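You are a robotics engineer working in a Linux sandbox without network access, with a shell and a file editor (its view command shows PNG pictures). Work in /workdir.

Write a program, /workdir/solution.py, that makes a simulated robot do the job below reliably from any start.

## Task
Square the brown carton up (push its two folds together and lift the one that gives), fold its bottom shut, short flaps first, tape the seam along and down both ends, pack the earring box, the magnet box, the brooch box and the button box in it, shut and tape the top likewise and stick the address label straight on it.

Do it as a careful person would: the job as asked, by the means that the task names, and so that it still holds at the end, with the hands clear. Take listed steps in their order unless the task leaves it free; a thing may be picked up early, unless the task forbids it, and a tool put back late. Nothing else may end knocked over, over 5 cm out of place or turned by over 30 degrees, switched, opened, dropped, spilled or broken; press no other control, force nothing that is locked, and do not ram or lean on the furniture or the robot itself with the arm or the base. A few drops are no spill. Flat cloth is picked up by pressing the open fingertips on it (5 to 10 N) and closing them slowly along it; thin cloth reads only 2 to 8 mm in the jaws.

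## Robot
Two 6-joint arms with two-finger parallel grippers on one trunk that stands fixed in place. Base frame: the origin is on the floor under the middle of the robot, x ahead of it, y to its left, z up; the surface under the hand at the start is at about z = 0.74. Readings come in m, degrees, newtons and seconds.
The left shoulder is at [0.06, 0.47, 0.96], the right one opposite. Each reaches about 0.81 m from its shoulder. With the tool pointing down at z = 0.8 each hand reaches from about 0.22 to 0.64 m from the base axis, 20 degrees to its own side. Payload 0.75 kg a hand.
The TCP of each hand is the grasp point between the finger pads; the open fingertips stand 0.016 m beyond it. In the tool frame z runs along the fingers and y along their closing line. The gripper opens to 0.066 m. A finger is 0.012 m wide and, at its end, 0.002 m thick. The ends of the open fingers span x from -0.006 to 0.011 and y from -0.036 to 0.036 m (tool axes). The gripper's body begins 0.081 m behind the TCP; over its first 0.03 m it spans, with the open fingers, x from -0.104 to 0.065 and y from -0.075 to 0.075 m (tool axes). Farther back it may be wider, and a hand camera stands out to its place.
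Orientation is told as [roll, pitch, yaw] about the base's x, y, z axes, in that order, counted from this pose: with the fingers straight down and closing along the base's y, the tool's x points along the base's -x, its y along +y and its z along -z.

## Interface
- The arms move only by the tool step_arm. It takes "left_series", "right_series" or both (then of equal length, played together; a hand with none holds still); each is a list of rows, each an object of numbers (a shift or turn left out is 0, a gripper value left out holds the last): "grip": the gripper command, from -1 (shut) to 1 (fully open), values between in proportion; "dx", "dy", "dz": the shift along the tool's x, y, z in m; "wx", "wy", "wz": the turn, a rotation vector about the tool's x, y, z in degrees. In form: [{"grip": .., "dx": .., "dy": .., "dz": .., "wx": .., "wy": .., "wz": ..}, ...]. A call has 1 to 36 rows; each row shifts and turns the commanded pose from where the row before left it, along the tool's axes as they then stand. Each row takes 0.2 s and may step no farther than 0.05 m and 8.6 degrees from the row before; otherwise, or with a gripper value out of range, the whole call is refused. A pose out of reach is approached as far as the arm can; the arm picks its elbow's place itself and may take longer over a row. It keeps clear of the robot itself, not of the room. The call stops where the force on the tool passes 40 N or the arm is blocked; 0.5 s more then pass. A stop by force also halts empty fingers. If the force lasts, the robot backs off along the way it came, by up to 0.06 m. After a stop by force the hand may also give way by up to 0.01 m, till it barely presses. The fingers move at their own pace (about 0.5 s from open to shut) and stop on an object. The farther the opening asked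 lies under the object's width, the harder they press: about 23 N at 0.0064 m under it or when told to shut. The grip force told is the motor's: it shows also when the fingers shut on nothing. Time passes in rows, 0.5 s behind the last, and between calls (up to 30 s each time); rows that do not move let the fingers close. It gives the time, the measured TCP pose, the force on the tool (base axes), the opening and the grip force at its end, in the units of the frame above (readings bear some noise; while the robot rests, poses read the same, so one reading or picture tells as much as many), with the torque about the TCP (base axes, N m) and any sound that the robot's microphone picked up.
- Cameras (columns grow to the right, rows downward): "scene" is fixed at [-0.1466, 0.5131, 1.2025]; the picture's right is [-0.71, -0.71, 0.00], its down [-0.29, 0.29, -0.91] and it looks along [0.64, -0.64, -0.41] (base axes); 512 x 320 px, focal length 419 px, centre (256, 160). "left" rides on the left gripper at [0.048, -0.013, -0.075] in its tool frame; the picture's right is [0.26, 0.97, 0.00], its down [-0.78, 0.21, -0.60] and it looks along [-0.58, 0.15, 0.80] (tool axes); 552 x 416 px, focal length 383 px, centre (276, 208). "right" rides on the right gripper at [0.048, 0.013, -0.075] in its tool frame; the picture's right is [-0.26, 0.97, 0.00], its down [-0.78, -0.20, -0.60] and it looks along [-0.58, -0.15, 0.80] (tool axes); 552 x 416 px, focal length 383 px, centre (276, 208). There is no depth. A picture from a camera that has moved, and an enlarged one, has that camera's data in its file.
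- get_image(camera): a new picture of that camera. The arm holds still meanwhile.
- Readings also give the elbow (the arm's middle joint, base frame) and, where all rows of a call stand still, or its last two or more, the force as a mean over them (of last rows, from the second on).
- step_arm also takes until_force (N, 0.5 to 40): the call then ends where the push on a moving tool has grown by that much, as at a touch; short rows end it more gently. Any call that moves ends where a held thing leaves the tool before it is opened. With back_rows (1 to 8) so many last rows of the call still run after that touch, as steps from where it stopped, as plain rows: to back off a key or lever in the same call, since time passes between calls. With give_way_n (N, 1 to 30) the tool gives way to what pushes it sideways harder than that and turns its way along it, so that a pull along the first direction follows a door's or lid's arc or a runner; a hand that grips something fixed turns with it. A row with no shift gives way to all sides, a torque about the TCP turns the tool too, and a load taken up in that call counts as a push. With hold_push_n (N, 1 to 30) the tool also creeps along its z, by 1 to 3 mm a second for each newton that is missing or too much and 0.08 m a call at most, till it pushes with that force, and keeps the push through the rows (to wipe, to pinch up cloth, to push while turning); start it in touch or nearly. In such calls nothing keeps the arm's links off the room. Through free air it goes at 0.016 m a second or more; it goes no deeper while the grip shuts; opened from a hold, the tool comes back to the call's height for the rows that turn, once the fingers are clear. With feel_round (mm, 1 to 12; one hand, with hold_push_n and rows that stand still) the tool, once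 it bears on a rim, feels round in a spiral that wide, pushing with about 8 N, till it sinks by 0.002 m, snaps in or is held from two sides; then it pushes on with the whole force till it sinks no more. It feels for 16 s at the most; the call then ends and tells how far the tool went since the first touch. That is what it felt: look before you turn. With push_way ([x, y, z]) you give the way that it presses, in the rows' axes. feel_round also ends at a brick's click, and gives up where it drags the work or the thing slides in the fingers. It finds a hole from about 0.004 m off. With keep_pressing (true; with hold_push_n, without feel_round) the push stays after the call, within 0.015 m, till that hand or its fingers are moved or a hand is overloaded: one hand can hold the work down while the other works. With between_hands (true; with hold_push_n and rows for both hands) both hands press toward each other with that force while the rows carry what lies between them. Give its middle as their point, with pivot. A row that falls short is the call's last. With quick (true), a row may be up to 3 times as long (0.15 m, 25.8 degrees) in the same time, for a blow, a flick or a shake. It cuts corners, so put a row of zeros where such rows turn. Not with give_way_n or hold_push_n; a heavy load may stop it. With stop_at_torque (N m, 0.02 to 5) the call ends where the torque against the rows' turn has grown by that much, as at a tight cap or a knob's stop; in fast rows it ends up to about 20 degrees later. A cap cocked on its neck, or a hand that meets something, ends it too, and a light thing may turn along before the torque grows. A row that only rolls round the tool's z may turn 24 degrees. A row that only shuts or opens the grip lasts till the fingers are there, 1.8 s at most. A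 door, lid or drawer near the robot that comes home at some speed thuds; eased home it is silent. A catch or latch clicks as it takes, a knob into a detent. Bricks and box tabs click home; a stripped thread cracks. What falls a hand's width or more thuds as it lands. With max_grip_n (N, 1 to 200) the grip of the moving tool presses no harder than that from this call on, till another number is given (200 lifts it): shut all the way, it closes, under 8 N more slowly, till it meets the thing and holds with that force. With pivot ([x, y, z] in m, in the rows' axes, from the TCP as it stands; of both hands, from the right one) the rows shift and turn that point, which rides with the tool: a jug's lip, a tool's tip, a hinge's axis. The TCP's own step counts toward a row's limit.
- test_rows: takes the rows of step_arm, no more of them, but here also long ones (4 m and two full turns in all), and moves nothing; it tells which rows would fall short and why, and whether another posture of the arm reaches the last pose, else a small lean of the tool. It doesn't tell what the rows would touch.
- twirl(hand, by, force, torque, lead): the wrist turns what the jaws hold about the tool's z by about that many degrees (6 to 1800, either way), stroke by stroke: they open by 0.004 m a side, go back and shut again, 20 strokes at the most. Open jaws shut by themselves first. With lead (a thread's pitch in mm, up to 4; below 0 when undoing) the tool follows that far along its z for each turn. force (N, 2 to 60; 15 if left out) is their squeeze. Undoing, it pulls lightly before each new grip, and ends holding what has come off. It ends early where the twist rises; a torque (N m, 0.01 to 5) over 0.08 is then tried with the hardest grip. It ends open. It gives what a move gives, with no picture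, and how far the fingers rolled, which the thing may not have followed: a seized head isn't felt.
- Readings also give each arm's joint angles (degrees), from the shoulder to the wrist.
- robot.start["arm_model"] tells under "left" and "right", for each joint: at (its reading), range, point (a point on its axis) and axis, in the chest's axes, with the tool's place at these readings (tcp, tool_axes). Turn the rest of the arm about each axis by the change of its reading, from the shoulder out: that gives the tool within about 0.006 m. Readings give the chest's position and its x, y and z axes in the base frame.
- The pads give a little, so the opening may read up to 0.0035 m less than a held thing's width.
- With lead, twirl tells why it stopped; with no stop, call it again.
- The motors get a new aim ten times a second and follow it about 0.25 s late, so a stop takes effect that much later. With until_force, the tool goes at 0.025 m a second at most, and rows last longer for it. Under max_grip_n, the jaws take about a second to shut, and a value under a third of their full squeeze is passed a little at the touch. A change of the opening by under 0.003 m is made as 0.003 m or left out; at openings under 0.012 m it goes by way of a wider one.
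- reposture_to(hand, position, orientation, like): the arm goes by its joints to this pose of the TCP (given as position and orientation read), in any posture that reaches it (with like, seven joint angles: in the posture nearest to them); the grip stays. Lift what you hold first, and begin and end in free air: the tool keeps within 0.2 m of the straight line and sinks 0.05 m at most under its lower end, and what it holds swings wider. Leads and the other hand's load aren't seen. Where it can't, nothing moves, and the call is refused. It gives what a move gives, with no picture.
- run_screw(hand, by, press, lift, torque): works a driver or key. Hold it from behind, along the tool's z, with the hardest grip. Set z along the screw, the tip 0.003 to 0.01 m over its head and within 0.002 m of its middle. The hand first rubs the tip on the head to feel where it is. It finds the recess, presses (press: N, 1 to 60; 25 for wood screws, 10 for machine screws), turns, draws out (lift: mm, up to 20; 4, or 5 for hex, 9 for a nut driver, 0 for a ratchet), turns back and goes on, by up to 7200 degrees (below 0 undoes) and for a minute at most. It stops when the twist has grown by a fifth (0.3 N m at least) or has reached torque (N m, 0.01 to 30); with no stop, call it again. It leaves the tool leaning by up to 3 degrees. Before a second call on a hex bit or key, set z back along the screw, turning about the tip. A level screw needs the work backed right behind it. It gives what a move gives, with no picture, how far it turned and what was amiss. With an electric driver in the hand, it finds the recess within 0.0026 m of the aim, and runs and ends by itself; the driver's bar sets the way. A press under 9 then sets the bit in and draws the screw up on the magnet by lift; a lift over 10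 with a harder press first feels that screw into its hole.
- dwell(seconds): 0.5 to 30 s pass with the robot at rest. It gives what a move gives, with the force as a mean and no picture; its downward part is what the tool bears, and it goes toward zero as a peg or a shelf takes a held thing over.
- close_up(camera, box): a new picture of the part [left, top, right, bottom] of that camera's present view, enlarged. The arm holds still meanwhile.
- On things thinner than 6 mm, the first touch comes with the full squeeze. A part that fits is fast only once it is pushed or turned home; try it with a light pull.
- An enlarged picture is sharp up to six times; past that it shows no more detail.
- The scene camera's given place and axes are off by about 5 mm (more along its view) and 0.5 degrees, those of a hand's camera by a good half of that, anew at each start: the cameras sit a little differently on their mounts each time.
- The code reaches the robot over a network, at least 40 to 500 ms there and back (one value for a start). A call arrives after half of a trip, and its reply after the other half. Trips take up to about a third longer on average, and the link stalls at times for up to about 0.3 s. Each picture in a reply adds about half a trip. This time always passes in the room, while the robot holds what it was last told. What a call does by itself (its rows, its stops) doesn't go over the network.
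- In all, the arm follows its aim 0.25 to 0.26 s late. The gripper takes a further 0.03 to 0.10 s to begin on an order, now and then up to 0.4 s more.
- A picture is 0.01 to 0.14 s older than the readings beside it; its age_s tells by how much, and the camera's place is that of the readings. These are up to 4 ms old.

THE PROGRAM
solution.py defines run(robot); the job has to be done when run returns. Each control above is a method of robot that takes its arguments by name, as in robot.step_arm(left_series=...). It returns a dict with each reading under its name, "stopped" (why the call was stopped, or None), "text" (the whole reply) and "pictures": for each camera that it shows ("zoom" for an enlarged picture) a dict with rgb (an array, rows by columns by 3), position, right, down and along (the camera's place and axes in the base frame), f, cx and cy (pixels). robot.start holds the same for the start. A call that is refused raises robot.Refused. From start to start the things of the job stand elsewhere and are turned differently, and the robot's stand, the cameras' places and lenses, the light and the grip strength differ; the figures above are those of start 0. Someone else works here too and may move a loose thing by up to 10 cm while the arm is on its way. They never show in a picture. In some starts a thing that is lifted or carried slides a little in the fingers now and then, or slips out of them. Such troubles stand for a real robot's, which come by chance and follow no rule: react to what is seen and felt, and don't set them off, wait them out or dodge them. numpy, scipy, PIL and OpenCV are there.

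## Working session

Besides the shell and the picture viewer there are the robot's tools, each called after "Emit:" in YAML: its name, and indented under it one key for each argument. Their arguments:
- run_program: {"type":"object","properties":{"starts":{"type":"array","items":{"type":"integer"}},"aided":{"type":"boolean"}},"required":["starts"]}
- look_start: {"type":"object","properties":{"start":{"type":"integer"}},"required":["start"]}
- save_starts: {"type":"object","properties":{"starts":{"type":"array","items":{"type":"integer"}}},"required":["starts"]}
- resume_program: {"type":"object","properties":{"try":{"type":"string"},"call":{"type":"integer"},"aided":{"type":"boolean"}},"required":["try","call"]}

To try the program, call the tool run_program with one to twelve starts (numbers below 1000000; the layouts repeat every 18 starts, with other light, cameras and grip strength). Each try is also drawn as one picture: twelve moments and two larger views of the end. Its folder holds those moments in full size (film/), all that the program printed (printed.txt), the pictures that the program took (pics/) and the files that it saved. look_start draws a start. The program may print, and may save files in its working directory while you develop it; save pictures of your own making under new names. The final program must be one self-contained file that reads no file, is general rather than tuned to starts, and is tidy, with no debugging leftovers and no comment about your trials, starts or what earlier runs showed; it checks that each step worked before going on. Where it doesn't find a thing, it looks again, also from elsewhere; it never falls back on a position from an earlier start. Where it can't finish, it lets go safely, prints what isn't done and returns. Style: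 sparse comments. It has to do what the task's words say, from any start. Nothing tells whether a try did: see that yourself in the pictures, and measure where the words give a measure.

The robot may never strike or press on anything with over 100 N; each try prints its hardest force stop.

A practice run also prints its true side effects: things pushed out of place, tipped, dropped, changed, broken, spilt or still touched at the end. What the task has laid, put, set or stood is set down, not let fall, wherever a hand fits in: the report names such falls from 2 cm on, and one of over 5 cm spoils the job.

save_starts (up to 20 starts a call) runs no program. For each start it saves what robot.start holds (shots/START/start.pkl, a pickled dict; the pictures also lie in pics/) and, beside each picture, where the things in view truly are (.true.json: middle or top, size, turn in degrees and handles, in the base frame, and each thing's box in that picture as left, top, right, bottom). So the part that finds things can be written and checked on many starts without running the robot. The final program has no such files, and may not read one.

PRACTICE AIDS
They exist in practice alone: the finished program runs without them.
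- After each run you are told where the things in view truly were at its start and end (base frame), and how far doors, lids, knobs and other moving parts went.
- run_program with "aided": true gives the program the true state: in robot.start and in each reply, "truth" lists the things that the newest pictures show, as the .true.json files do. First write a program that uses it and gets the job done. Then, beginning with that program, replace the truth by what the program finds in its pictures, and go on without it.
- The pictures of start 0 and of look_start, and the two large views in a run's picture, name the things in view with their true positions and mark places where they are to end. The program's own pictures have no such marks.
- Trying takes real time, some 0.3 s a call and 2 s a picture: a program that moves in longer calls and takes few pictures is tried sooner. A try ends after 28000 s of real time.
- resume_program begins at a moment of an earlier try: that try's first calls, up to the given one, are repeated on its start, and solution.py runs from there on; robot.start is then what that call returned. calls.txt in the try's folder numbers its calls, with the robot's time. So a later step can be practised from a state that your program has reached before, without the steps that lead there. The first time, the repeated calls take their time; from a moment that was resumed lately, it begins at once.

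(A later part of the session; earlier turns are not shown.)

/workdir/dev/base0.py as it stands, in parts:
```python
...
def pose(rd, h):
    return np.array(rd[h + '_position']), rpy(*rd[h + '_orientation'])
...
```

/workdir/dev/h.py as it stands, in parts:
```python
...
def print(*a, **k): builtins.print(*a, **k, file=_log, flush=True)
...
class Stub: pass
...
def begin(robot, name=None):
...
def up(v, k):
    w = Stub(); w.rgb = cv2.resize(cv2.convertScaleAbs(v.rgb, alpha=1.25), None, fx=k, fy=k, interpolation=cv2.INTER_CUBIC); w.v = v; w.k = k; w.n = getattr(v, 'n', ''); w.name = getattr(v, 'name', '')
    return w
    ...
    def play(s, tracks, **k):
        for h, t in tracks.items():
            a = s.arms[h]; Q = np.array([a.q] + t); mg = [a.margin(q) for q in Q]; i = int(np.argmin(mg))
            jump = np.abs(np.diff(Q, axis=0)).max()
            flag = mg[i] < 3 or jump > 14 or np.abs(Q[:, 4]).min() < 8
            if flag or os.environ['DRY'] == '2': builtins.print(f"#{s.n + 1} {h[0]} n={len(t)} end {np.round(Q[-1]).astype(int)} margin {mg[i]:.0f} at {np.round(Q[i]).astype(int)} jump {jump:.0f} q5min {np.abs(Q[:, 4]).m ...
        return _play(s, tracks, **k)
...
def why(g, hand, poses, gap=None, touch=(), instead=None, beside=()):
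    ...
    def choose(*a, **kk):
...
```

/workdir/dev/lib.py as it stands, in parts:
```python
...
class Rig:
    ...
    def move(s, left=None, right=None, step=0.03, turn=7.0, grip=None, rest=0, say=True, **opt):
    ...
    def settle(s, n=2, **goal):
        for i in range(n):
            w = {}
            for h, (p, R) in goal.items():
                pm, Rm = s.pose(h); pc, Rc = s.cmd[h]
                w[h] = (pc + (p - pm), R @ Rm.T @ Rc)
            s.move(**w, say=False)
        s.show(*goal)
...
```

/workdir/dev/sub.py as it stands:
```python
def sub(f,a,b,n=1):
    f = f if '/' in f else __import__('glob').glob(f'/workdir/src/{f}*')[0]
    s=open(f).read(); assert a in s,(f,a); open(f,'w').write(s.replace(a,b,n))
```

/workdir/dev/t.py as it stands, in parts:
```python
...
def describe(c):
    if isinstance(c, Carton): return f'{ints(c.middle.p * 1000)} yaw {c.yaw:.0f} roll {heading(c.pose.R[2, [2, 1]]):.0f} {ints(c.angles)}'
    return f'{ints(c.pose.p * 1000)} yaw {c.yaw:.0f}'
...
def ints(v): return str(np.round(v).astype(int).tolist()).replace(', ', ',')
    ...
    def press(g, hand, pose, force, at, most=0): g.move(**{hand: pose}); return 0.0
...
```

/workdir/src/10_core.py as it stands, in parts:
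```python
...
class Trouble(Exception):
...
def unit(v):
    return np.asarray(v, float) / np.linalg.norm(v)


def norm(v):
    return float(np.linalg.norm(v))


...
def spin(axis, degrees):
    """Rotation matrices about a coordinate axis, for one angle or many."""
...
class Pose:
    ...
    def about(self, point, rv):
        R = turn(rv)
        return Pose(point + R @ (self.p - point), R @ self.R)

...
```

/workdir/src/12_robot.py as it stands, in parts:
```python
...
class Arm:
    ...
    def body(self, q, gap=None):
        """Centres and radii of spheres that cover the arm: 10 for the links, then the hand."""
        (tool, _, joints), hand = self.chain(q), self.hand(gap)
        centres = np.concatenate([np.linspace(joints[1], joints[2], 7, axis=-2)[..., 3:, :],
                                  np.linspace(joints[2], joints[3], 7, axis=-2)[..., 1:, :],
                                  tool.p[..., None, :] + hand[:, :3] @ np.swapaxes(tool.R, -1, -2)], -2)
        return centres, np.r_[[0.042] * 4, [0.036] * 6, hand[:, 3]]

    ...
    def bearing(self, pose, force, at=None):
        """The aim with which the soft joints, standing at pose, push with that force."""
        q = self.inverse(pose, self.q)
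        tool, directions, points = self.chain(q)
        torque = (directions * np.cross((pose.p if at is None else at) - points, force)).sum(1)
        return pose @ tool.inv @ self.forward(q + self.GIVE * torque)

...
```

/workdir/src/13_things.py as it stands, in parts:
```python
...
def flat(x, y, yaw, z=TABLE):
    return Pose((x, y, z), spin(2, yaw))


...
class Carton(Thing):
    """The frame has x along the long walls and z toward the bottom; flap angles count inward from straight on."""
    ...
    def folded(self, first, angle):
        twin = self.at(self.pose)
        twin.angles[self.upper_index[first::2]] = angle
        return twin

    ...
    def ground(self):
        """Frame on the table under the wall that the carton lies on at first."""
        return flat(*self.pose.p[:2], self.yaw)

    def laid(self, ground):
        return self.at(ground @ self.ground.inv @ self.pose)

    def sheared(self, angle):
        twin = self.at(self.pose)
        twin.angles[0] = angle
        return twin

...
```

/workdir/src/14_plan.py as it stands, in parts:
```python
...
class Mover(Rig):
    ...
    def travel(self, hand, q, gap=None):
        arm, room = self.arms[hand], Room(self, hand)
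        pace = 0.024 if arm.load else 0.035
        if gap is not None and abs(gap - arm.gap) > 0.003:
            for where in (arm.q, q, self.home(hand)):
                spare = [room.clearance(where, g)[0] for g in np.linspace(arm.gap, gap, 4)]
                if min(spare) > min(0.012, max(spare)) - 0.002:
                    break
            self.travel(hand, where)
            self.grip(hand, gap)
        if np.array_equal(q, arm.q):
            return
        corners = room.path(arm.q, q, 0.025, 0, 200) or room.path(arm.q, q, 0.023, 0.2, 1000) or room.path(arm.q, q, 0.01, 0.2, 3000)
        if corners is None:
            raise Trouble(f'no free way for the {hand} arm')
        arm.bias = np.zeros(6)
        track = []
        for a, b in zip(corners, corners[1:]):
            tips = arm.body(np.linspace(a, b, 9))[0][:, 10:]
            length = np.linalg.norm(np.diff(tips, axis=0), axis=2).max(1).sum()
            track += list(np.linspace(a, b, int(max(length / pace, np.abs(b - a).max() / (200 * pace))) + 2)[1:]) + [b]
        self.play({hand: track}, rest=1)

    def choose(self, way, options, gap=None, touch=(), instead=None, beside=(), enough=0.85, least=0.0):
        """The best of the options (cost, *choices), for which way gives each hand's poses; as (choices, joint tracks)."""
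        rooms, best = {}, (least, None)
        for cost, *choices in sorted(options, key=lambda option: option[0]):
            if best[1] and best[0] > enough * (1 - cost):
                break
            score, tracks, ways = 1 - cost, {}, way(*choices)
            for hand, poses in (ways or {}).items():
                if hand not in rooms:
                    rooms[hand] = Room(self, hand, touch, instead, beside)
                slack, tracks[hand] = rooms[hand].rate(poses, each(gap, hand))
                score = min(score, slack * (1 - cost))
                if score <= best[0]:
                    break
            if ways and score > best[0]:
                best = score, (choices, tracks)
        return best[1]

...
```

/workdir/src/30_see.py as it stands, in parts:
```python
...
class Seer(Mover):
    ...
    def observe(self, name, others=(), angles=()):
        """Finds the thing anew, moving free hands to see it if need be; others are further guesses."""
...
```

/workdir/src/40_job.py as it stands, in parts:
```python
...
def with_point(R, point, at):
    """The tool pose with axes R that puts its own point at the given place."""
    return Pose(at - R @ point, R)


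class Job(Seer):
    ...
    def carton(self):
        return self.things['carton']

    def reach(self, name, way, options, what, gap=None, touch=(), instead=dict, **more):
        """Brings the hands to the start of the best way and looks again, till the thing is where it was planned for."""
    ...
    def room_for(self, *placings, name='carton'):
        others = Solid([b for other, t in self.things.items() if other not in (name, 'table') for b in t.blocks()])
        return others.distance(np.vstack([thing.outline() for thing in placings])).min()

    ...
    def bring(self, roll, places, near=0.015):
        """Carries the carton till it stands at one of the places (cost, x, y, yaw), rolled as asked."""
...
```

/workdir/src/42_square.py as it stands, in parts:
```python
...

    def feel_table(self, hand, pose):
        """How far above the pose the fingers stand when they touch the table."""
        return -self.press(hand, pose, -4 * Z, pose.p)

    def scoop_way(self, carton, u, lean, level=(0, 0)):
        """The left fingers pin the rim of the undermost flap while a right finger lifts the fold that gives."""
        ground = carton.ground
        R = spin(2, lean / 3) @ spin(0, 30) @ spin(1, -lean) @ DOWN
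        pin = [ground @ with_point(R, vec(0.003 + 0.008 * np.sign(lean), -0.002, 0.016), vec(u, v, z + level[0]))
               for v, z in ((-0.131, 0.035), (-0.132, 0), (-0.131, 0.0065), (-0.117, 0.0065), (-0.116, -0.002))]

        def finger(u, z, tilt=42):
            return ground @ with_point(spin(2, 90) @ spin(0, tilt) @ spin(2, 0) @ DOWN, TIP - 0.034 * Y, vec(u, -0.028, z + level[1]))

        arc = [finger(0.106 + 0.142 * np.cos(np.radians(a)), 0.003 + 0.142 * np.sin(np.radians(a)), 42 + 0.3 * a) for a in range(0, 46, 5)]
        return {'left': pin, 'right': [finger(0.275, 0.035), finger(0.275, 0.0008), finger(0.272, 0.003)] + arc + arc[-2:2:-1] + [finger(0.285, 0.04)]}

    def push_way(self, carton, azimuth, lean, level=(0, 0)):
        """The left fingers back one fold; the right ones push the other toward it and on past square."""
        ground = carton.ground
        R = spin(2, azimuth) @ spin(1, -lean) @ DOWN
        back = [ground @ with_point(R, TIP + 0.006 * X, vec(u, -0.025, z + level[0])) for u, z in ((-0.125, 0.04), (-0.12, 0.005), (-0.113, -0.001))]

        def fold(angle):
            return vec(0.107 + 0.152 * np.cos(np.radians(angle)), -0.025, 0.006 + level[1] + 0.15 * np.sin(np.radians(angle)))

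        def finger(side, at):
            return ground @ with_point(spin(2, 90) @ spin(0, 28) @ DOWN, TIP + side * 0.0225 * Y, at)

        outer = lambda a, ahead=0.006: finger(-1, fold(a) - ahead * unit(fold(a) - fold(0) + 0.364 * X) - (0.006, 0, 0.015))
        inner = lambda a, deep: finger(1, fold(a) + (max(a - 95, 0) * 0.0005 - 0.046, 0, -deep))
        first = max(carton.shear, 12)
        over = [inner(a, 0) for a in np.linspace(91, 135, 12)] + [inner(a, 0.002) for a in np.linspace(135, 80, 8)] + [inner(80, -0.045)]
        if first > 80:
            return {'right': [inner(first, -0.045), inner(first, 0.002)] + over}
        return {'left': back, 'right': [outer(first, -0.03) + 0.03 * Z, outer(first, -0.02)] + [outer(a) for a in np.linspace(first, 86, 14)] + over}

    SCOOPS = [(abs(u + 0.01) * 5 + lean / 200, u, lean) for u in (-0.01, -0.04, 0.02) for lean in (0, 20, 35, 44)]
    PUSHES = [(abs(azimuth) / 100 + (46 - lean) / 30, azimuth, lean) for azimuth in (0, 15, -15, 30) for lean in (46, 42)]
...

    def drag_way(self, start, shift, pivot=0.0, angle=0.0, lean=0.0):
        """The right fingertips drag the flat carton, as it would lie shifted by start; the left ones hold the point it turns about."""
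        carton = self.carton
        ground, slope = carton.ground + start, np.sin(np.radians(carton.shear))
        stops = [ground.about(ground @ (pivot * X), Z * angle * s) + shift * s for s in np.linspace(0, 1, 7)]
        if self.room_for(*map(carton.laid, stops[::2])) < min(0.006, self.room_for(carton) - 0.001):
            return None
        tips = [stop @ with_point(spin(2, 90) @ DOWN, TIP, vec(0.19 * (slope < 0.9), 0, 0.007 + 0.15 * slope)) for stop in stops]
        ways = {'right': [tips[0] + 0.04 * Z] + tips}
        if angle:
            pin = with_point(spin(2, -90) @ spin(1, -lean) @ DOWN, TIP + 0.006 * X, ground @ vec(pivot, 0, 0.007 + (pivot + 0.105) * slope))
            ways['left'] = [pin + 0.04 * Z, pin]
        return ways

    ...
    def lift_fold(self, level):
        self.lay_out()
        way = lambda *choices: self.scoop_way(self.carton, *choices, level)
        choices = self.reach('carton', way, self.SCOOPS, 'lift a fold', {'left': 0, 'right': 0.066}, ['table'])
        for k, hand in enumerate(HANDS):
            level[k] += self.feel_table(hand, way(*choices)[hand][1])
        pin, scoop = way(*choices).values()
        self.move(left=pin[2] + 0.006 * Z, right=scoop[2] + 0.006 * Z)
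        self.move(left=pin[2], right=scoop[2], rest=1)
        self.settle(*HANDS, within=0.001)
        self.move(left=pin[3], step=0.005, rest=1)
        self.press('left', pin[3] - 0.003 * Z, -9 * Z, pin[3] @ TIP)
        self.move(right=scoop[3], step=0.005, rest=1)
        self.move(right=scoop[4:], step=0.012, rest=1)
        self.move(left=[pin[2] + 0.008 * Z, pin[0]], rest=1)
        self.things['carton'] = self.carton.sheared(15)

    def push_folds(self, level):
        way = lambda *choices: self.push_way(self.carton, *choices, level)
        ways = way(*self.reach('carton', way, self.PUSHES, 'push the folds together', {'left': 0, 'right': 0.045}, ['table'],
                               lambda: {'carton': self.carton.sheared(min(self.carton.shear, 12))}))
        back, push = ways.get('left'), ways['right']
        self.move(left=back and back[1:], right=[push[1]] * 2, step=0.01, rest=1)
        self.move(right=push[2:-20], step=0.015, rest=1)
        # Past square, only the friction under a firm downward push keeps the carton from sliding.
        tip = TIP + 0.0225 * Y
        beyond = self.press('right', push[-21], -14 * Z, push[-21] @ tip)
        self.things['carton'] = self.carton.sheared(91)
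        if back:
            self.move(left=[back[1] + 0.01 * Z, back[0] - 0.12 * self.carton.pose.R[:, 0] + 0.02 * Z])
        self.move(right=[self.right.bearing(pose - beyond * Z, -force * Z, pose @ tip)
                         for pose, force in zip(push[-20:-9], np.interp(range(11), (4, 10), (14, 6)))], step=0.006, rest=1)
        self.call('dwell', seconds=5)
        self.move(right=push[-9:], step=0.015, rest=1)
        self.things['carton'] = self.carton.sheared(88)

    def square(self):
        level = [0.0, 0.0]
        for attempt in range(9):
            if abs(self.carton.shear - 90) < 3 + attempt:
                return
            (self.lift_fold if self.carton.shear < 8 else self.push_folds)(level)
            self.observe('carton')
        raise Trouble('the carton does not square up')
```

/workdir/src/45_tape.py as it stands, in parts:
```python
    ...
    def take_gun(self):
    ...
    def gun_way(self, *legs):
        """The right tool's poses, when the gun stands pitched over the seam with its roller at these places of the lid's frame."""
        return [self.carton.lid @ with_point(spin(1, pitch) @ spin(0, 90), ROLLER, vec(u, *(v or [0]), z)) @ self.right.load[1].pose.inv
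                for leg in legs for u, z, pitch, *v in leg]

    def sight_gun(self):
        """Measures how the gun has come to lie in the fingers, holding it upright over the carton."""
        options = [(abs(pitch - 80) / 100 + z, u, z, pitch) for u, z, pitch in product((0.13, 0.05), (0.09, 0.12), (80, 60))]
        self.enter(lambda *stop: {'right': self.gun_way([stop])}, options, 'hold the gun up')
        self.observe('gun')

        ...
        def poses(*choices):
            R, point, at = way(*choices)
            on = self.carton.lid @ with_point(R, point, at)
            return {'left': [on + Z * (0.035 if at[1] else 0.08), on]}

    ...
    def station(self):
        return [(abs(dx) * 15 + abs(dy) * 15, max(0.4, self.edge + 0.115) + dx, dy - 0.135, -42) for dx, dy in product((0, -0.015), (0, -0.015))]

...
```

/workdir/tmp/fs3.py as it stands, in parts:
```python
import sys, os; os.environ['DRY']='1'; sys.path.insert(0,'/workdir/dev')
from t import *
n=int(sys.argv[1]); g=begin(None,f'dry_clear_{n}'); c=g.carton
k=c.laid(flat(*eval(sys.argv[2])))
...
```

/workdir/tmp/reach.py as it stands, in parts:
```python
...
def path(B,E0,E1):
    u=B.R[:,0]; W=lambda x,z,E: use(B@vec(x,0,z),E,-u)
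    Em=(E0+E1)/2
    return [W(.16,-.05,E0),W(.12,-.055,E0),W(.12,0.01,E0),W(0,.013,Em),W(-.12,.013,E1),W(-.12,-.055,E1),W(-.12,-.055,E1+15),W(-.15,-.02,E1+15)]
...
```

```bash
cd /workdir; python3 - <<'EOF'
import re
p='src/42_square.py'; s=open(p).read()
a=s.index("    def feel_table"); b=s.index("    def push_way")
s=s[:a]+'''    def feel_table(self, hand, pose):
        """How far above the pose the fingers stand when they touch the table."""
        self.press(hand, pose, -4 * Z, pose.p)
        return (self.arms[hand].now @ TIP - pose @ TIP)[2]

    def pin_way(self, carton, u, lean, level=0.0):
        """The left fingers pin the rim of the undermost flap, leaning away so that the flap above slides up past them."""
        R = spin(2, lean / 3) @ spin(0, 28) @ spin(1, -lean) @ DOWN
        return {'left': [carton.ground @ with_point(R, vec(0.003 + 0.008 * np.sign(lean), -0.002, 0.016), vec(u, v, z + level))
                         for v, z in ((-0.129, 0.035), (-0.1305, 0), (-0.129, 0.0065), (-0.118, 0.0065))]}

    def scoop_way(self, carton, tilt, level=0.0):
        """A right finger slips under the fold that gives and lifts it."""
        def finger(u, z, angle=0):
            R = spin(2, 90) @ spin(0, np.interp(angle, (0, 45), (tilt, 55))) @ DOWN
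            return carton.ground @ with_point(R, TIP - 0.034 * Y, vec(u, -0.028, z + level))

        arc = [finger(0.106 + 0.142 * np.cos(np.radians(a)), 0.003 + 0.142 * np.sin(np.radians(a)), a) for a in range(0, 46, 5)]
        return {'right': [finger(0.265, 0.035), finger(0.265, 0.0008), finger(0.263, 0.003)] + arc + arc[-2:2:-1] + [finger(0.275, 0.04, 10)]}

'''+s[b:]
a=s.index("    SCOOPS = "); b=s.index("    def drag_way")
s=s[:a]+'''    PINS = [(abs(u + 0.01) * 5 + lean / 200, u, lean) for u in (-0.01, -0.04, 0.02) for lean in (0, 20, 35, 44)]
    SCOOPS = [(0, 42), (0.2, 34)]
    PUSHES = [(abs(azimuth) / 100 + (46 - lean) / 30, azimuth, lean) for azimuth in (0, 15, -15, 30) for lean in (46, 42)]

    def squarable(self, carton, spare):
        stages = [(self.scoop_way, self.SCOOPS, 0.066), (self.pin_way, self.PINS, 0.0)] * (carton.shear < 8)
        return (self.room_for(carton.sheared(2), carton.sheared(135)) > 0.002 + spare
                and all(self.choose(lambda *choices: way(carton, *choices), options, gap, ['carton', 'table'], {'carton': carton}, enough=0, least=35 * spare)
                        for way, options, gap in stages + [(self.push_way, self.PUSHES, {'left': 0, 'right': 0.045})]))

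'''+s[b:]
open(p,'w').write(s)
EOF
sed -i 's/\* (carton.shear < 8)/* int(carton.shear < 8)/' src/42_square.py
cat > tmp/fs2.py <<'EOF'
import sys, os; os.environ['DRY']='1'; sys.path.insert(0,'/workdir/dev')
from t import *
n=int(sys.argv[1]); g=begin(None,f'dry_clear_{n}'); c=g.carton; out={}
print(n,'at',ints(c.ground.p[:2]*1000),round(c.yaw),'gun',describe(g.things['gun']))
for yaw in (-90,-97,-104,-111):
    for x in np.arange(0.39,0.46,0.01):
        row=''
        for y in np.arange(-0.23,-0.04,0.02):
            k=c.laid(flat(x,y,yaw)); room=g.room_for(k.sheared(2),k.sheared(135))>0.002
            if not room: row+='.   '; continue
            for l,way,o,gap in (('L',g.pin_way,g.PINS,0),('S',g.scoop_way,g.SCOOPS,0.066),('P',g.push_way,g.PUSHES,{'left':0,'right':0.045})):
                row+='+' if g.choose(lambda *ch: way(k,*ch),o,gap,['carton','table'],{'carton':k},enough=0,least=0.0) else l
            row+=' '
        out.setdefault(round(x,2),[]).append(row.replace('+++','#  ').replace('+',' '))
for x,r in out.items(): print(f'{x:.2f}','|'.join(r))
EOF
for n in 7 9; do python3 tmp/fs2.py $n & done; wait
```

```text
7 at [423,-138] -92 gun [424,-509,772] yaw -1
9 at [362,-241] -68 gun [456,-582,766] yaw 3
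0.39 L   L   L   L   L   L   L   L   L   L   |L   L   L   L   L   L   L   L   L   L   |L   L   L   L   L   L   L   L   L   L   |.   .   .   .   .   .   .   .   .   .   
0.40 L   L   L   L   L   L   L   L   L   L   |L   L   L   L   L   L   L   L   L   L   |L   L   L   L   L   L   L   L   .   L   |L   L   L   #   #   #   #   #   #   .   
0.41 L   L   L   L   L   L   L   L   L   L   |L   L   L   L   L   L   L   L   L   L   |L   L   L   L   L   L   L   L   .   .   |#   #   #   #   #   #   .   #   .   .   
0.42 L   L   L   L   L   L   L   L   L   L   |L   L   L   L   L   L   L   .   .   .   |#   #   #   #   .   .   #   .   .   .   |#   #   #   .   .   .   .   #   .   .   
0.43 L   L   L   L   L   L   L   L   L   L   |#   #   #   .   .   #   .   .   .   .   |#   .   .   .   .   .   .   .   .   .   |.   .   .   .   #   .   .   .   .   .   
0.44 #   #   #   .   .   .   .   .   .   .   |.   .   .   .   .   .   .   .   .   .   |.   .   .   .   .   .   .   .   .   .   |.   .   .   .   .   .   .   .   .   .   
0.45 .   .   .   .   .   .   .   .   .   .   |.   .   .   .   .   .   .   .   .   .   |.   .   .   .   .   .   .   .   .   .   |.   .   .   .   .   .   .   .   .   .   
0.46 .   .   .   .   .   .   .   .   .   .   |.   .   .   .   .   .   .   .   .   .   |.   .   .   .   .   .   .   .   .   .   |.   .   .   .   .   .   .   .   .   .   
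0.39 .   .   LS  L   L   L   L   L   L   L   |.   .   .   L   L   L   L   L   L   L   |.   .   .   L   L   L   L   L   L   L   |.   .   .   .   .   .   .   .   .   .   
0.40 .   .   LS  L   L   L   L   L   L   L   |.   .   .   L   L   L   L   L   L   L   |.   .   .   L   L   L   L   .   .   .   |.   .   .   L   L   L   L   .   .   .   
0.41 .   .   LS  LS  LS  LS  L   L   L   L   |.   .   .   L   L   L   L   L   L   L   |.   .   .   L   L   L   .   .   .   .   |.   .   .   #   #   #   #   .   .   .   
0.42 .   .   LSP LSP LS  LS  L   L   L   L   |.   .   .   L   L   .   .   .   .   .   |.   .   .   #   #   #   .   .   .   .   |.   .   .   .   .   .   .   .   .   .   
0.43 .   .   LSP LSP LSP LS  LS  L   L   L   |.   .   .   #   #   #   .   .   .   .   |.   .   .   .   .   .   .   .   .   .   |.   .   .   .   .   .   .   .   .   .   
0.44 .   .    SP  SP  SP .   .   .   .   .   |.   .   .   .   .   .   .   .   .   .   |.   .   .   .   .   .   .   .   .   .   |.   .   .   .   .   .   .   .   .   .   
0.45 .   .   .   .   .   .   .   .   .   .   |.   .   .   .   .   .   .   .   .   .   |.   .   .   .   .   .   .   .   .   .   |.   .   .   .   .   .   .   .   .   .   
0.46 .   .   .   .   .   .   .   .   .   .   |.   .   .   .   .   .   .   .   .   .   |.   .   .   .   .   .   .   .   .   .   |.   .   .   .   .   .   .   .   .   .   
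```

```bash
cd /workdir; python3 - <<'EOF'
p='src/42_square.py'; s=open(p).read()
a=s.index("    def squarable"); b=s.index("    def push_folds")
s=s[:a]+'''    def squarable(self, carton, spare):
        stages = [(self.pin_way, self.PINS, 0.0), (self.scoop_way, self.SCOOPS, 0.066)] if carton.shear < 8 else []
        low = {'carton': carton.sheared(min(carton.shear, 12))}
        return (self.room_to_square(carton) > spare
                and all(self.choose(lambda *choices: way(carton, *choices), options, gap, ['carton', 'table'], low, enough=0, least=35 * spare)
                        for way, options, gap in stages + [(self.push_way, self.PUSHES, {'left': 0, 'right': 0.045})]))

    def room_to_square(self, carton):
        return self.room_for(carton.sheared(2), carton.sheared(135)) - 0.001

    def squaring_place(self, yaws, spare):
        """The nearest (x, y, yaw) with that much to spare, as far from the robot as is of use."""
        carton = self.carton
        x, y = carton.ground.p[:2]
        for to, yaw in sorted(product(np.arange(-0.21, 0, 0.015), yaws), key=lambda place: np.hypot(place[0] - y, (place[1] - carton.yaw) * 0.004)):
            out = next((out for out in np.arange(np.clip(x, 0.44, 0.45), 0.395, -0.0025)
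                        if self.room_to_square(carton.laid(flat(out, to, yaw))) > spare), None)
            if out and self.squarable(carton.laid(flat(out, to, yaw)), spare):
                return out, to, yaw

    def drag_way(self, start, shift, pivot=0.0, angle=0.0, lean=0.0):
        """The right fingertips drag the carton, as it would lie shifted by start; the left ones hold the point it turns about."""
        carton = self.carton
        ground, upright = carton.ground + start, carton.shear > 70
        stops = [ground.about(ground @ (pivot * X), Z * angle * s) + shift * s for s in np.linspace(0, 1, 7)]
        if self.room_for(*map(carton.laid, stops[::2])) < min(0.005 if angle else 0.002, self.room_for(carton) - 0.001) or upright and angle:
            return None
        at = vec(0, 0, 0.157) if upright else vec(0.19 if angle else 0.075, 0, 0.007)
        above = Z * (0.047 + 0.15 * np.sin(np.radians(carton.shear)) - at[2])
        tips = [stop @ with_point(spin(2, 90) @ DOWN, TIP, at) for stop in stops]
        ways = {'right': [tips[0] + above] + tips}
        if angle:
            pin = with_point(spin(2, -90) @ spin(1, -lean) @ DOWN, TIP + 0.006 * X, ground @ vec(pivot, 0, 0.007))
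            ways['left'] = [pin + above, pin]
        return ways

    def drag(self, *move):
        upright = self.carton.shear > 70
        self.reach('carton', lambda: self.drag_way(0, *move), [(0,)], 'slide the carton', {'left': 0, 'right': 0.066}, ['table'],
                   lambda: {'carton': self.carton if upright else self.carton.sheared(2)})
        ways, force = self.drag_way(0, *move), {'left': 5, 'right': 5 if upright else 8}
        beyond = {hand: self.press(hand, poses[1], -force[hand] * Z, poses[1].p) for hand, poses in ways.items()}
        tips = ways['right'][1:]
        end = self.right.now.p + tips[-1].p - tips[0].p
        push = force['right'] * (0.4 * unit(tips[-1].p - tips[-2].p + 1e-9) - Z)
        self.move(right=[self.right.bearing(tip - beyond['right'] * Z, push) for tip in tips[1:]], step=0.01, twist=3, rest=1)
        for attempt in range(2):
            short = np.clip(end - self.right.now.p, -0.01, 0.01) * (1, 1, 0)
            if norm(short) > 0.0015:
                self.move(right=self.right.goal + short, rest=1)
        carton = self.carton if upright else self.carton.sheared(min(self.carton.shear, 25))
        self.things['carton'] = carton.laid(tips[-1] @ tips[0].inv @ carton.ground)
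        self.move(**{hand: self.arms[hand].now + (poses[0].p - poses[1].p) for hand, poses in ways.items()}, step=0.015, rest=1)
        self.observe('carton')

    def lay_out(self):
        """Brings the carton to where both hands have room to square it up."""
        for attempt in range(14):
            carton = self.carton
            if self.squarable(carton, 0.004 * (attempt == 0 and carton.shear < 8)):
                return
            same, others = [carton.yaw], range(-113, -76, 4)
            searches = (same, 0.008), (same, 0.004), (others, 0.008), (same, 0.0025), (others, 0.004), (same, 0.001), (others, 0.001)
            goal = next(filter(None, (self.squaring_place(*search) for search in searches)), None)
            if goal is None:
                break
            shift, angle = np.r_[goal[:2] - carton.ground.p[:2], 0], goal[2] - carton.yaw
            turns = [(0.6 * (1 - share) + np.hypot(dx, dy) * 3 + 0.2 * bool(dx or dy), vec(dx, dy, 0), 0, pivot, angle * share, lean)
                     for dx, dy, share, pivot, lean in product((0, -0.02, 0.02, -0.045, 0.045), (0, 0.04, -0.04, 0.08), (1, 0.6, 0.3), (0.02, -0.07), (30, 46))]
            chosen = angle and self.choose(self.drag_way, turns, 0.0, ['carton', 'table'], enough=0.4, least=0.05)
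            if chosen and not chosen[0][0].any():
                self.drag(*chosen[0][1:])
                continue
            shift = chosen[0][0] if chosen else shift
            slides = shift, shift * X, shift * Y, shift * Y - 0.015 * X, -0.02 * X, 0.02 * X
            self.drag(next((slide for slide in slides if norm(slide) > min(0.005, norm(shift) / 2) and self.drag_way(0, slide)), shift))
        raise Trouble('there is no room to square the carton up')

    def lift_fold(self, level):
        def way(u, lean, tilt):
            return self.pin_way(self.carton, u, lean, level[0]) | self.scoop_way(self.carton, tilt, level[1])

        options = [(cost + more, u, lean, tilt) for cost, u, lean in self.PINS for more, tilt in self.SCOOPS]
        choices = self.reach('carton', way, options, 'lift a fold', {'left': 0, 'right': 0.066}, ['table'])
        for k, hand in enumerate(HANDS):
            level[k] += self.feel_table(hand, way(*choices)[hand][1])
        pin, scoop = way(*choices).values()
        self.move(left=pin[2] + 0.006 * Z, right=scoop[2] + 0.006 * Z)
        self.move(left=pin[2], right=scoop[2], rest=1)
        self.settle(*HANDS, within=0.001)
        self.move(left=pin[3], step=0.005, rest=1)
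        self.press('left', pin[3] - 0.003 * Z, -9 * Z, pin[3] @ TIP)
        self.move(right=scoop[3], step=0.005, rest=1)
        self.move(right=scoop[4:], step=0.012, rest=1)
        self.move(left=[pin[2] + 0.008 * Z, pin[0]], rest=1)
        self.things['carton'] = self.carton.sheared(15)

'''+s[b:]
s=s.replace('''                return
            (self.lift_fold if''','''                return
            self.lay_out()
            (self.lift_fold if''')
open(p,'w').write(s)
p='src/14_plan.py'; s=open(p).read()
a=s.index("        if np.array_equal(q, arm.q):"); b=s.index("    def choose")
s=s[:a]+'''        # Now and then the arm strays from a way that passes through the straight wrist.
        for attempt in range(4):
            with suppress(Strayed):
                return None if np.array_equal(q, arm.q) else self.play({hand: self.route(room, q, pace)}, rest=1)
        raise Trouble(f'the {hand} arm does not follow its way')

    @staticmethod
    def route(room, q, pace):
        arm, track = room.arm, []
        corners = room.path(arm.q, q, 0.025, 0, 200) or room.path(arm.q, q, 0.023, 0.2, 1000) or room.path(arm.q, q, 0.01, 0.2, 3000)
        if corners is None:
            raise Trouble(f'no free way for the {arm.name} arm')
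        arm.bias = np.zeros(6)
        for a, b in zip(corners, corners[1:]):
            tips = arm.body(np.linspace(a, b, 9))[0][:, 10:]
            length = np.linalg.norm(np.diff(tips, axis=0), axis=2).max(1).sum()
            track += list(np.linspace(a, b, int(max(length / pace, np.abs(b - a).max() / (200 * pace))) + 2)[1:]) + [b]
        return track

'''+s[b:]
open(p,'w').write(s)
EOF
PYTHONPATH=dev python3 - <<'EOF'
from sub import sub
sub('10', "class Trouble(Exception):\n    pass\n", "class Trouble(Exception):\n    pass\n\n\nclass Strayed(Trouble):\n    pass\n")
sub('12', "raise Trouble('a move stopped short: ' + (reply['stopped'] or 'out of reach'))", "raise (Trouble if reply['stopped'] else Strayed)('a move stopped short: ' + (reply['stopped'] or 'out of reach'))")
EOF
cat >> dev/t.py <<'EOF'
_drag = Job.drag
def drag_(g, *m_): print('   DRAG', short([ints(np.r_[m_[0]] * 1000), *m_[1:]]), 'from', ints(g.carton.ground.p[:2] * 1000), round(g.carton.yaw, 1)); _drag(g, *m_); print('   NOW', ints(g.carton.ground.p[:2] * 1000), round(g.carton.yaw, 1))
drag_.__name__ = 'drag'; Job.drag = drag_
EOF
dev/all stand stand 2>&1 | cut -c1-200 | tr '\n' ';' ; for n in $(seq 0 17); do echo "$n: $(grep -E 'DRAG|lift a fold' tmp/dry_$n.txt | sed -E "s/ +DRAG //; s/ from.*//; s/#[0-9]+ lift a fold://; s/'//g" | tr '\n' ' ')"; done | cut -c1-250
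```

```text
0: == stand 103 ok (2s);1: == stand 112 ok (3s);2: == stand 83 ok (3s);3: == stand 73 ok (5s);4: == stand 84 ok (7s);5: == stand 66 ok (2s);6: == stand 92 ok (3s);7: == stand 109 ok (11s);8: == stand 67 ok (5s);9: == stand 73 ok (27s);10: == stand 111 ok (3s);11: == stand 99 ok (5s);12: == stand 85 ok (3s);13: == stand 90 ok (2s);14: == stand 100 ok (5s);15: == stand 82 ok (2s);16: == stand 55 ok (2s);17: == stand 84 ok (7s);0:  [-0.04, 0, 42] {l: (5, 5), r: (35, 39)} 0s 
1: [[15,-6,0]]  [-0.04, 0, 42] {l: (25, 13), r: (39, 39)} 0s 
2: [[16,3,0]]  [-0.04, 20, 42] {l: (6, 8), r: (35, 23)} 0s 
3:  [-0.04, 20, 42] {l: (13, 18), r: (40, 39)} 0s [[-40,30,0]] 
4: [[-33,41,0]]  [-0.01, 20, 42] {l: (10, 22), r: (28, 39)} 0s [[-60,90,0]] 
5:  [-0.04, 20, 42] {l: (14, 20), r: (31, 26)} 0s 
6: [[0], -0.07, -15.748, 30] [[74,59,0]]  [-0.01, 20, 42] {l: (4, 8), r: (26, 21)} 0s 
7: [[0], -0.07, 3.220, 46] [[8,48,0]]  [-0.01, 0, 34] {l: (3, 4), r: (38, 5)} 0s 
8:  [-0.01, 35, 42] {l: (5, 24), r: (36, 34)} 0s [[-20,60,0]] 
9: [[0,40,0]] [[0], -0.07, -24.843, 46] [[45,0,0]] [[45,40,0]] [[0], -0.07, -16.562, 46] [[15,-47,0]]  [-0.04, 20, 42] {l: (9, 8), r: (27, 39)} 0s [[-40,30,0]] 
10: [[45,21,0]]  [-0.01, 20, 42] {l: (4, 7), r: (34, 30)} 0s 
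11: [[0], 0.02, -9.353, 30] [[29,3,0]]  [-0.01, 0, 34] {l: (13, 9), r: (37, 18)} 0s 
12: [[63,3,0]]  [0.02, 35, 42] {l: (3, 8), r: (30, 13)} 0s 
13:  [-0.01, 20, 42] {l: (11, 12), r: (33, 31)} 0s 
14: [[0], -0.07, -13.094, 46] [[35,6,0]]  [-0.04, 20, 42] {l: (13, 11), r: (39, 22)} 0s 
15:  [-0.01, 20, 42] {l: (17, 21), r: (24, 30)} 0s 
16: [[59,0,0]]  [-0.04, 0, 42] {l: (16, 14), r: (40, 22)} 0s 
17: [[0], -0.07, -15.742, 30] [[57,3,0]]  [-0.04, 0, 42] {l: (9, 11), r: (33, 39)} 0s 
```

```bash
cd /workdir; cat dev/tp | head -30; dev/tp 081 | cut -c1-220; grep -h "out of reach" runs/081_*/log.txt | grep TEXT | cut -c1-260
```

```text
#!/usr/bin/env python3
# tp RUN : compact table of all tapings
import sys, glob, re, numpy as np
for f in sorted(glob.glob(f'/workdir/runs/{sys.argv[1]}_start*/log.txt')):
    s=open(f).read()
    for part in re.split(r'(?=#\d+ tape the seam)', s)[1:]:
        part=re.split(r'\n== ',part)[0]
        R=re.findall(r'\[ *(-?\d+)\. +-?\d+\. +(-?\d+)\.\] \[ *(-?\d+)\. +(-?\d+)\. +(-?\d+)\.\] (-?\d+) ([\d.]+) \[(.*?)\]',part)
        if not R: continue
        T=[[float(x) for x in t.split()] for t in re.findall(r'tape \w+ \[(.*?)\]',part)]; ends=[t for t in T if len(t)==3]
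        pick=lambda rows:' '.join(f"{r[2]}/{r[4]}g{float(r[6])*1e4-200:.0f}" for r in rows)
        obs=re.search(r'obs .* carton \S+ yaw \S+ .* d(\d+)',part)
        print(f.split('start')[1][:-8],part.split()[0],'|',pick(R[1:2]),'|',pick([R[k] for k in (5,8,10,11,13) if k<len(R)]),'|',pick(R[14:19:2]),'give',R[-1][5],'d',obs and obs[1],'snap' if 'snap' in part else 'NOSNAP','BAD' if 'not cover' in part else 'ok', ' '.join(''.join('+' if 0.13<x<5 else '-' if x<5 else '?' for x in t) for t in ends))
21 #314 | 112/-26g21 | 56/15g18 6/15g18 -54/9g21 -87/7g21 -102/7g21 | -107/-10g28 -106/-45g31 -105/-71g31 give 11 d 3 snap BAD --- --- --- ---
21 #437 | 113/-25g24 | 57/16g18 7/16g18 -54/8g24 -86/5g24 -101/5g24 | -107/-12g28 -105/-45g28 -105/-74g28 give 11 d 5 snap ok 
24 #606 | 111/-25g21 | 53/13g18 8/13g18 -55/9g20 -88/7g20 -102/6g20 | -112/-11g23 -111/-46g25 -111/-77g25 give 8 d 0 snap ok 
24 #983 | 115/-22g21 | 53/14g18 7/14g18 -55/11g20 -88/9g20 -103/9g20 | -108/-9g23 -107/-42g23 -107/-74g25 give 10 d 5 snap ok +++ +++
26 #284 | 112/-24g21 | 56/16g16 9/15g19 -54/9g21 -86/7g21 -100/6g21 | -108/-12g32 -107/-46g32 -106/-71g32 give 11 d 5 snap ok +++ +++ +++
26 #782 | 113/-22g21 | 54/13g16 5/13g16 -57/10g19 -87/8g19 -102/6g19 | -107/-10g24 -104/-44g27 -104/-74g27 give 11 d 0 snap ok 
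26 #895 | 112/-23g24 | 53/14g16 6/13g19 -57/8g21 -89/7g21 -102/6g21 | -107/-9g24 -105/-45g27 -104/-74g27 give 11 d 5 snap ok +++ +++ +++
28 #459 | 112/-25g23 | 57/14g16 8/14g16 -51/11g18 -83/9g21 -98/8g21 | -105/-12g31 -105/-44g31 -104/-70g31 give 11 d 3 snap ok +++ +++ --- +++
28 #901 | 113/-25g23 | 54/14g16 7/14g16 -56/12g18 -87/11g18 -103/10g18 | -108/-8g27 -107/-43g27 -107/-74g27 give 11 d 4 snap ok 
29 #511 | 111/-24g24 | 54/16g16 8/15g18 -56/10g21 -89/8g24 -103/7g21 | -109/-13g29 -108/-46g29 -106/-71g29 give 11 d 4 snap ok +++ +++ +++
29 #938 | 111/-25g24 | 56/15g16 7/14g18 -58/7g26 -89/5g26 -103/3g26 | -107/-12g26 -106/-48g29 -106/-71g29 give 11 d 3 snap BAD -++ -++ -++
29 #1073 | 111/-25g29 | 55/14g18 7/14g18 -56/9g21 -88/7g21 -102/5g24 | -107/-9g21 -104/-44g24 -103/-76g24 give 11 d 9 snap BAD -++ -++ -++
29 #1186 | 109/-26g29 | 52/15g16 7/14g18 -58/8g24 -91/6g24 -102/5g24 | -106/-11g24 -105/-45g26 -104/-74g26 give 11 d 5 snap ok 
31 #402 | 115/-22g21 | 55/14g16 10/15g16 -51/12g18 -85/11g18 -100/9g18 | -112/-10g23 -110/-45g23 -109/-76g23 give 8 d 5 snap ok +++ +++ +++
31 #787 | 113/-22g21 | 52/12g16 5/13g16 -55/10g18 -88/8g18 -102/7g18 | -113/-9g18 -112/-43g21 -111/-75g21 give 8 d 0 snap ok 
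35 #648 | 106/-25g24 | 57/21g18 8/18g24 -52/8g31 -86/5g31 -100/3g28 | -110/-13g41 -110/-47g41 -111/-69g41 give 11 d 11 snap ok 
35 #788 | 107/-25g28 | 54/14g18 7/14g18 -55/3g28 -87/1g28 -99/2g24 | -106/-16g35 -105/-48g35 -105/-74g35 give 11 d 7 snap ok 
35 #1227 | 108/-27g28 | 56/10g18 11/8g21 -51/-0g31 -82/-3g31 -96/-1g24 | -103/-17g35 -103/-51g35 -102/-75g35 give 11 d 7 snap ok +++ --- +++
   TEXT 541 ["right hand out of reach, approached as far as the arm can: row 24 (row 24: the arm can't take that pose from this posture; short by 0.015 m and 4.0 degrees)"]
   TEXT 664 ["left hand out of reach, approached as far as the arm can: row 24 (row 24: the arm can't take that pose from this posture; short by 0.012 m and 4.0 degrees)"]
   TEXT 233 ["left hand out of reach, approached as far as the arm can: row 14 (row 14: the arm can't take that pose from this posture; short by 0.039 m and 7.0 degrees)"]
   TEXT 316 ["left hand out of reach, approached as far as the arm can: row 9 (row 9: the arm can't take that pose from this posture; short by 0.008 m and 2.0 degrees)"]
   TEXT 842 ["left hand out of reach, approached as far as the arm can: row 26 (row 26: the arm can't take that pose from this posture; short by 0.011 m and 4.0 degrees)"]
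   TEXT 968 ["left hand out of reach, approached as far as the arm can: row 8 (row 8: the arm can't take that pose from this posture; short by 0.014 m and 3.0 degrees)"]
   TEXT 902 ["left hand out of reach, approached as far as the arm can: row 8 (row 8: the arm can't take that pose from this posture; short by 0.015 m and 4.0 degrees)"]
   TEXT 844 ["left hand out of reach, approached as far as the arm can: row 27 (row 27: the arm can't take that pose from this posture; short by 0.006 m and 2.0 degrees)"]
   TEXT 1207 ["left hand out of reach, approached as far as the arm can: row 25 (row 25: the arm can't take that pose from this posture; short by 0.006 m and 3.0 degrees)"]
```

```bash
cd /workdir; cat > tmp/tp2.py <<'EOF'
import sys, os; os.environ['DRY']='1'; sys.path.insert(0,'/workdir/dev')
from t import *
import io, contextlib
for n in (1,3,7,9):
    g=begin(None,f'dry_shut_{n}')
    with contextlib.redirect_stdout(io.StringIO()):
        g.bring(0,g.station()); g.take_gun(); g.sight_gun()
    end, top = Carton.END + ROLLER_RADIUS, ROLLER_RADIUS
    for p in (38,32,28,24,20):
        legs=[(end + 0.02, -0.042, 85),(end,-0.003,85),(0.086,0.024,82),(0.03,top,81),(-0.09,top,45),(-0.104,top,p+2),(-end-0.009,0.01,p),(-end,-0.012,p),(-end,-0.076,p)]
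        builtins.print(n,p,describe(g.carton)[:24],why(g,'right',g.gun_way(legs),None,['carton','table'],{'carton':g.carton.folded(0,90)}).split('|')[int(g.right.q[4]<0)])
EOF
python3 tmp/tp2.py
```

```text
1 38 [400,-135,864] yaw -42 r m 32 [ 92  35  73 -62  82  41] q5 51 (35, 'robot', 0, '26/27') 
1 32 [400,-135,864] yaw -42 r m 27 [ 94  40  69 -65  86  40] q5 51 (31, 'robot', 9, '22/27') 
1 28 [400,-135,864] yaw -42 r m 23 [ 95  44  67 -67  88  39] q5 51 (21, 'robot', 9, '23/28') 
1 24 [400,-135,864] yaw -42 r m 19 [ 96  47  64 -69  91  38] q5 51 (11, 'robot', 9, '23/28') 
1 20 [400,-135,864] yaw -42 r m 16 [ 97  51  61 -72  93  36] q5 51 (3, 'robot', 9, '24/29') 
3 38 [419,-135,864] yaw -42 r m 32 [ 90  35  74 -62  80  40] q5 52 (35, 'robot', 0, '26/27') 
3 32 [419,-135,864] yaw -42 r m 27 [ 92  40  70 -66  84  39] q5 52 (32, 'robot', 0, '26/27') 
3 28 [419,-135,864] yaw -42 r m 23 [ 93  43  67 -68  86  38] q5 52 (31, 'robot', 0, '27/28') 
3 24 [419,-135,864] yaw -42 r m 20 [ 94  47  64 -70  89  37] q5 52 (30, 'robot', 9, '23/28') 
3 20 [419,-135,864] yaw -42 r m 16 [ 95  51  62 -72  91  36] q5 52 (22, 'robot', 9, '24/29') 
7 38 [400,-135,864] yaw -42 r m 32 [ 92  35  73 -62  82  41] q5 51 (35, 'robot', 0, '26/27') 
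7 32 [400,-135,864] yaw -42 r m 27 [ 94  40  69 -65  86  40] q5 51 (31, 'robot', 9, '22/27') 
7 28 [400,-135,864] yaw -42 r m 23 [ 95  44  67 -67  88  39] q5 51 (21, 'robot', 9, '23/28') 
7 24 [400,-135,864] yaw -42 r m 19 [ 96  47  64 -69  91  38] q5 51 (11, 'robot', 9, '23/28') 
7 20 [400,-135,864] yaw -42 r m 16 [ 97  51  61 -72  93  36] q5 51 (3, 'robot', 9, '24/29') 
9 38 [400,-135,864] yaw -42 r m 31 [ 93  32  60 -61  90  28] q5 51 (35, 'robot', 0, '26/27') 
9 32 [400,-135,864] yaw -42 r m 27 [ 94  40  69 -65  86  40] q5 51 (31, 'robot', 9, '22/27') 
9 28 [400,-135,864] yaw -42 r m 24 [ 95  44  67 -67  88  39] q5 51 (21, 'robot', 9, '23/28') 
9 24 [400,-135,864] yaw -42 r m 20 [ 96  47  64 -69  91  38] q5 51 (11, 'robot', 9, '23/28') 
9 20 [400,-135,864] yaw -42 r m 16 [ 97  51  61 -72  93  36] q5 51 (3, 'robot', 9, '24/29') 
```

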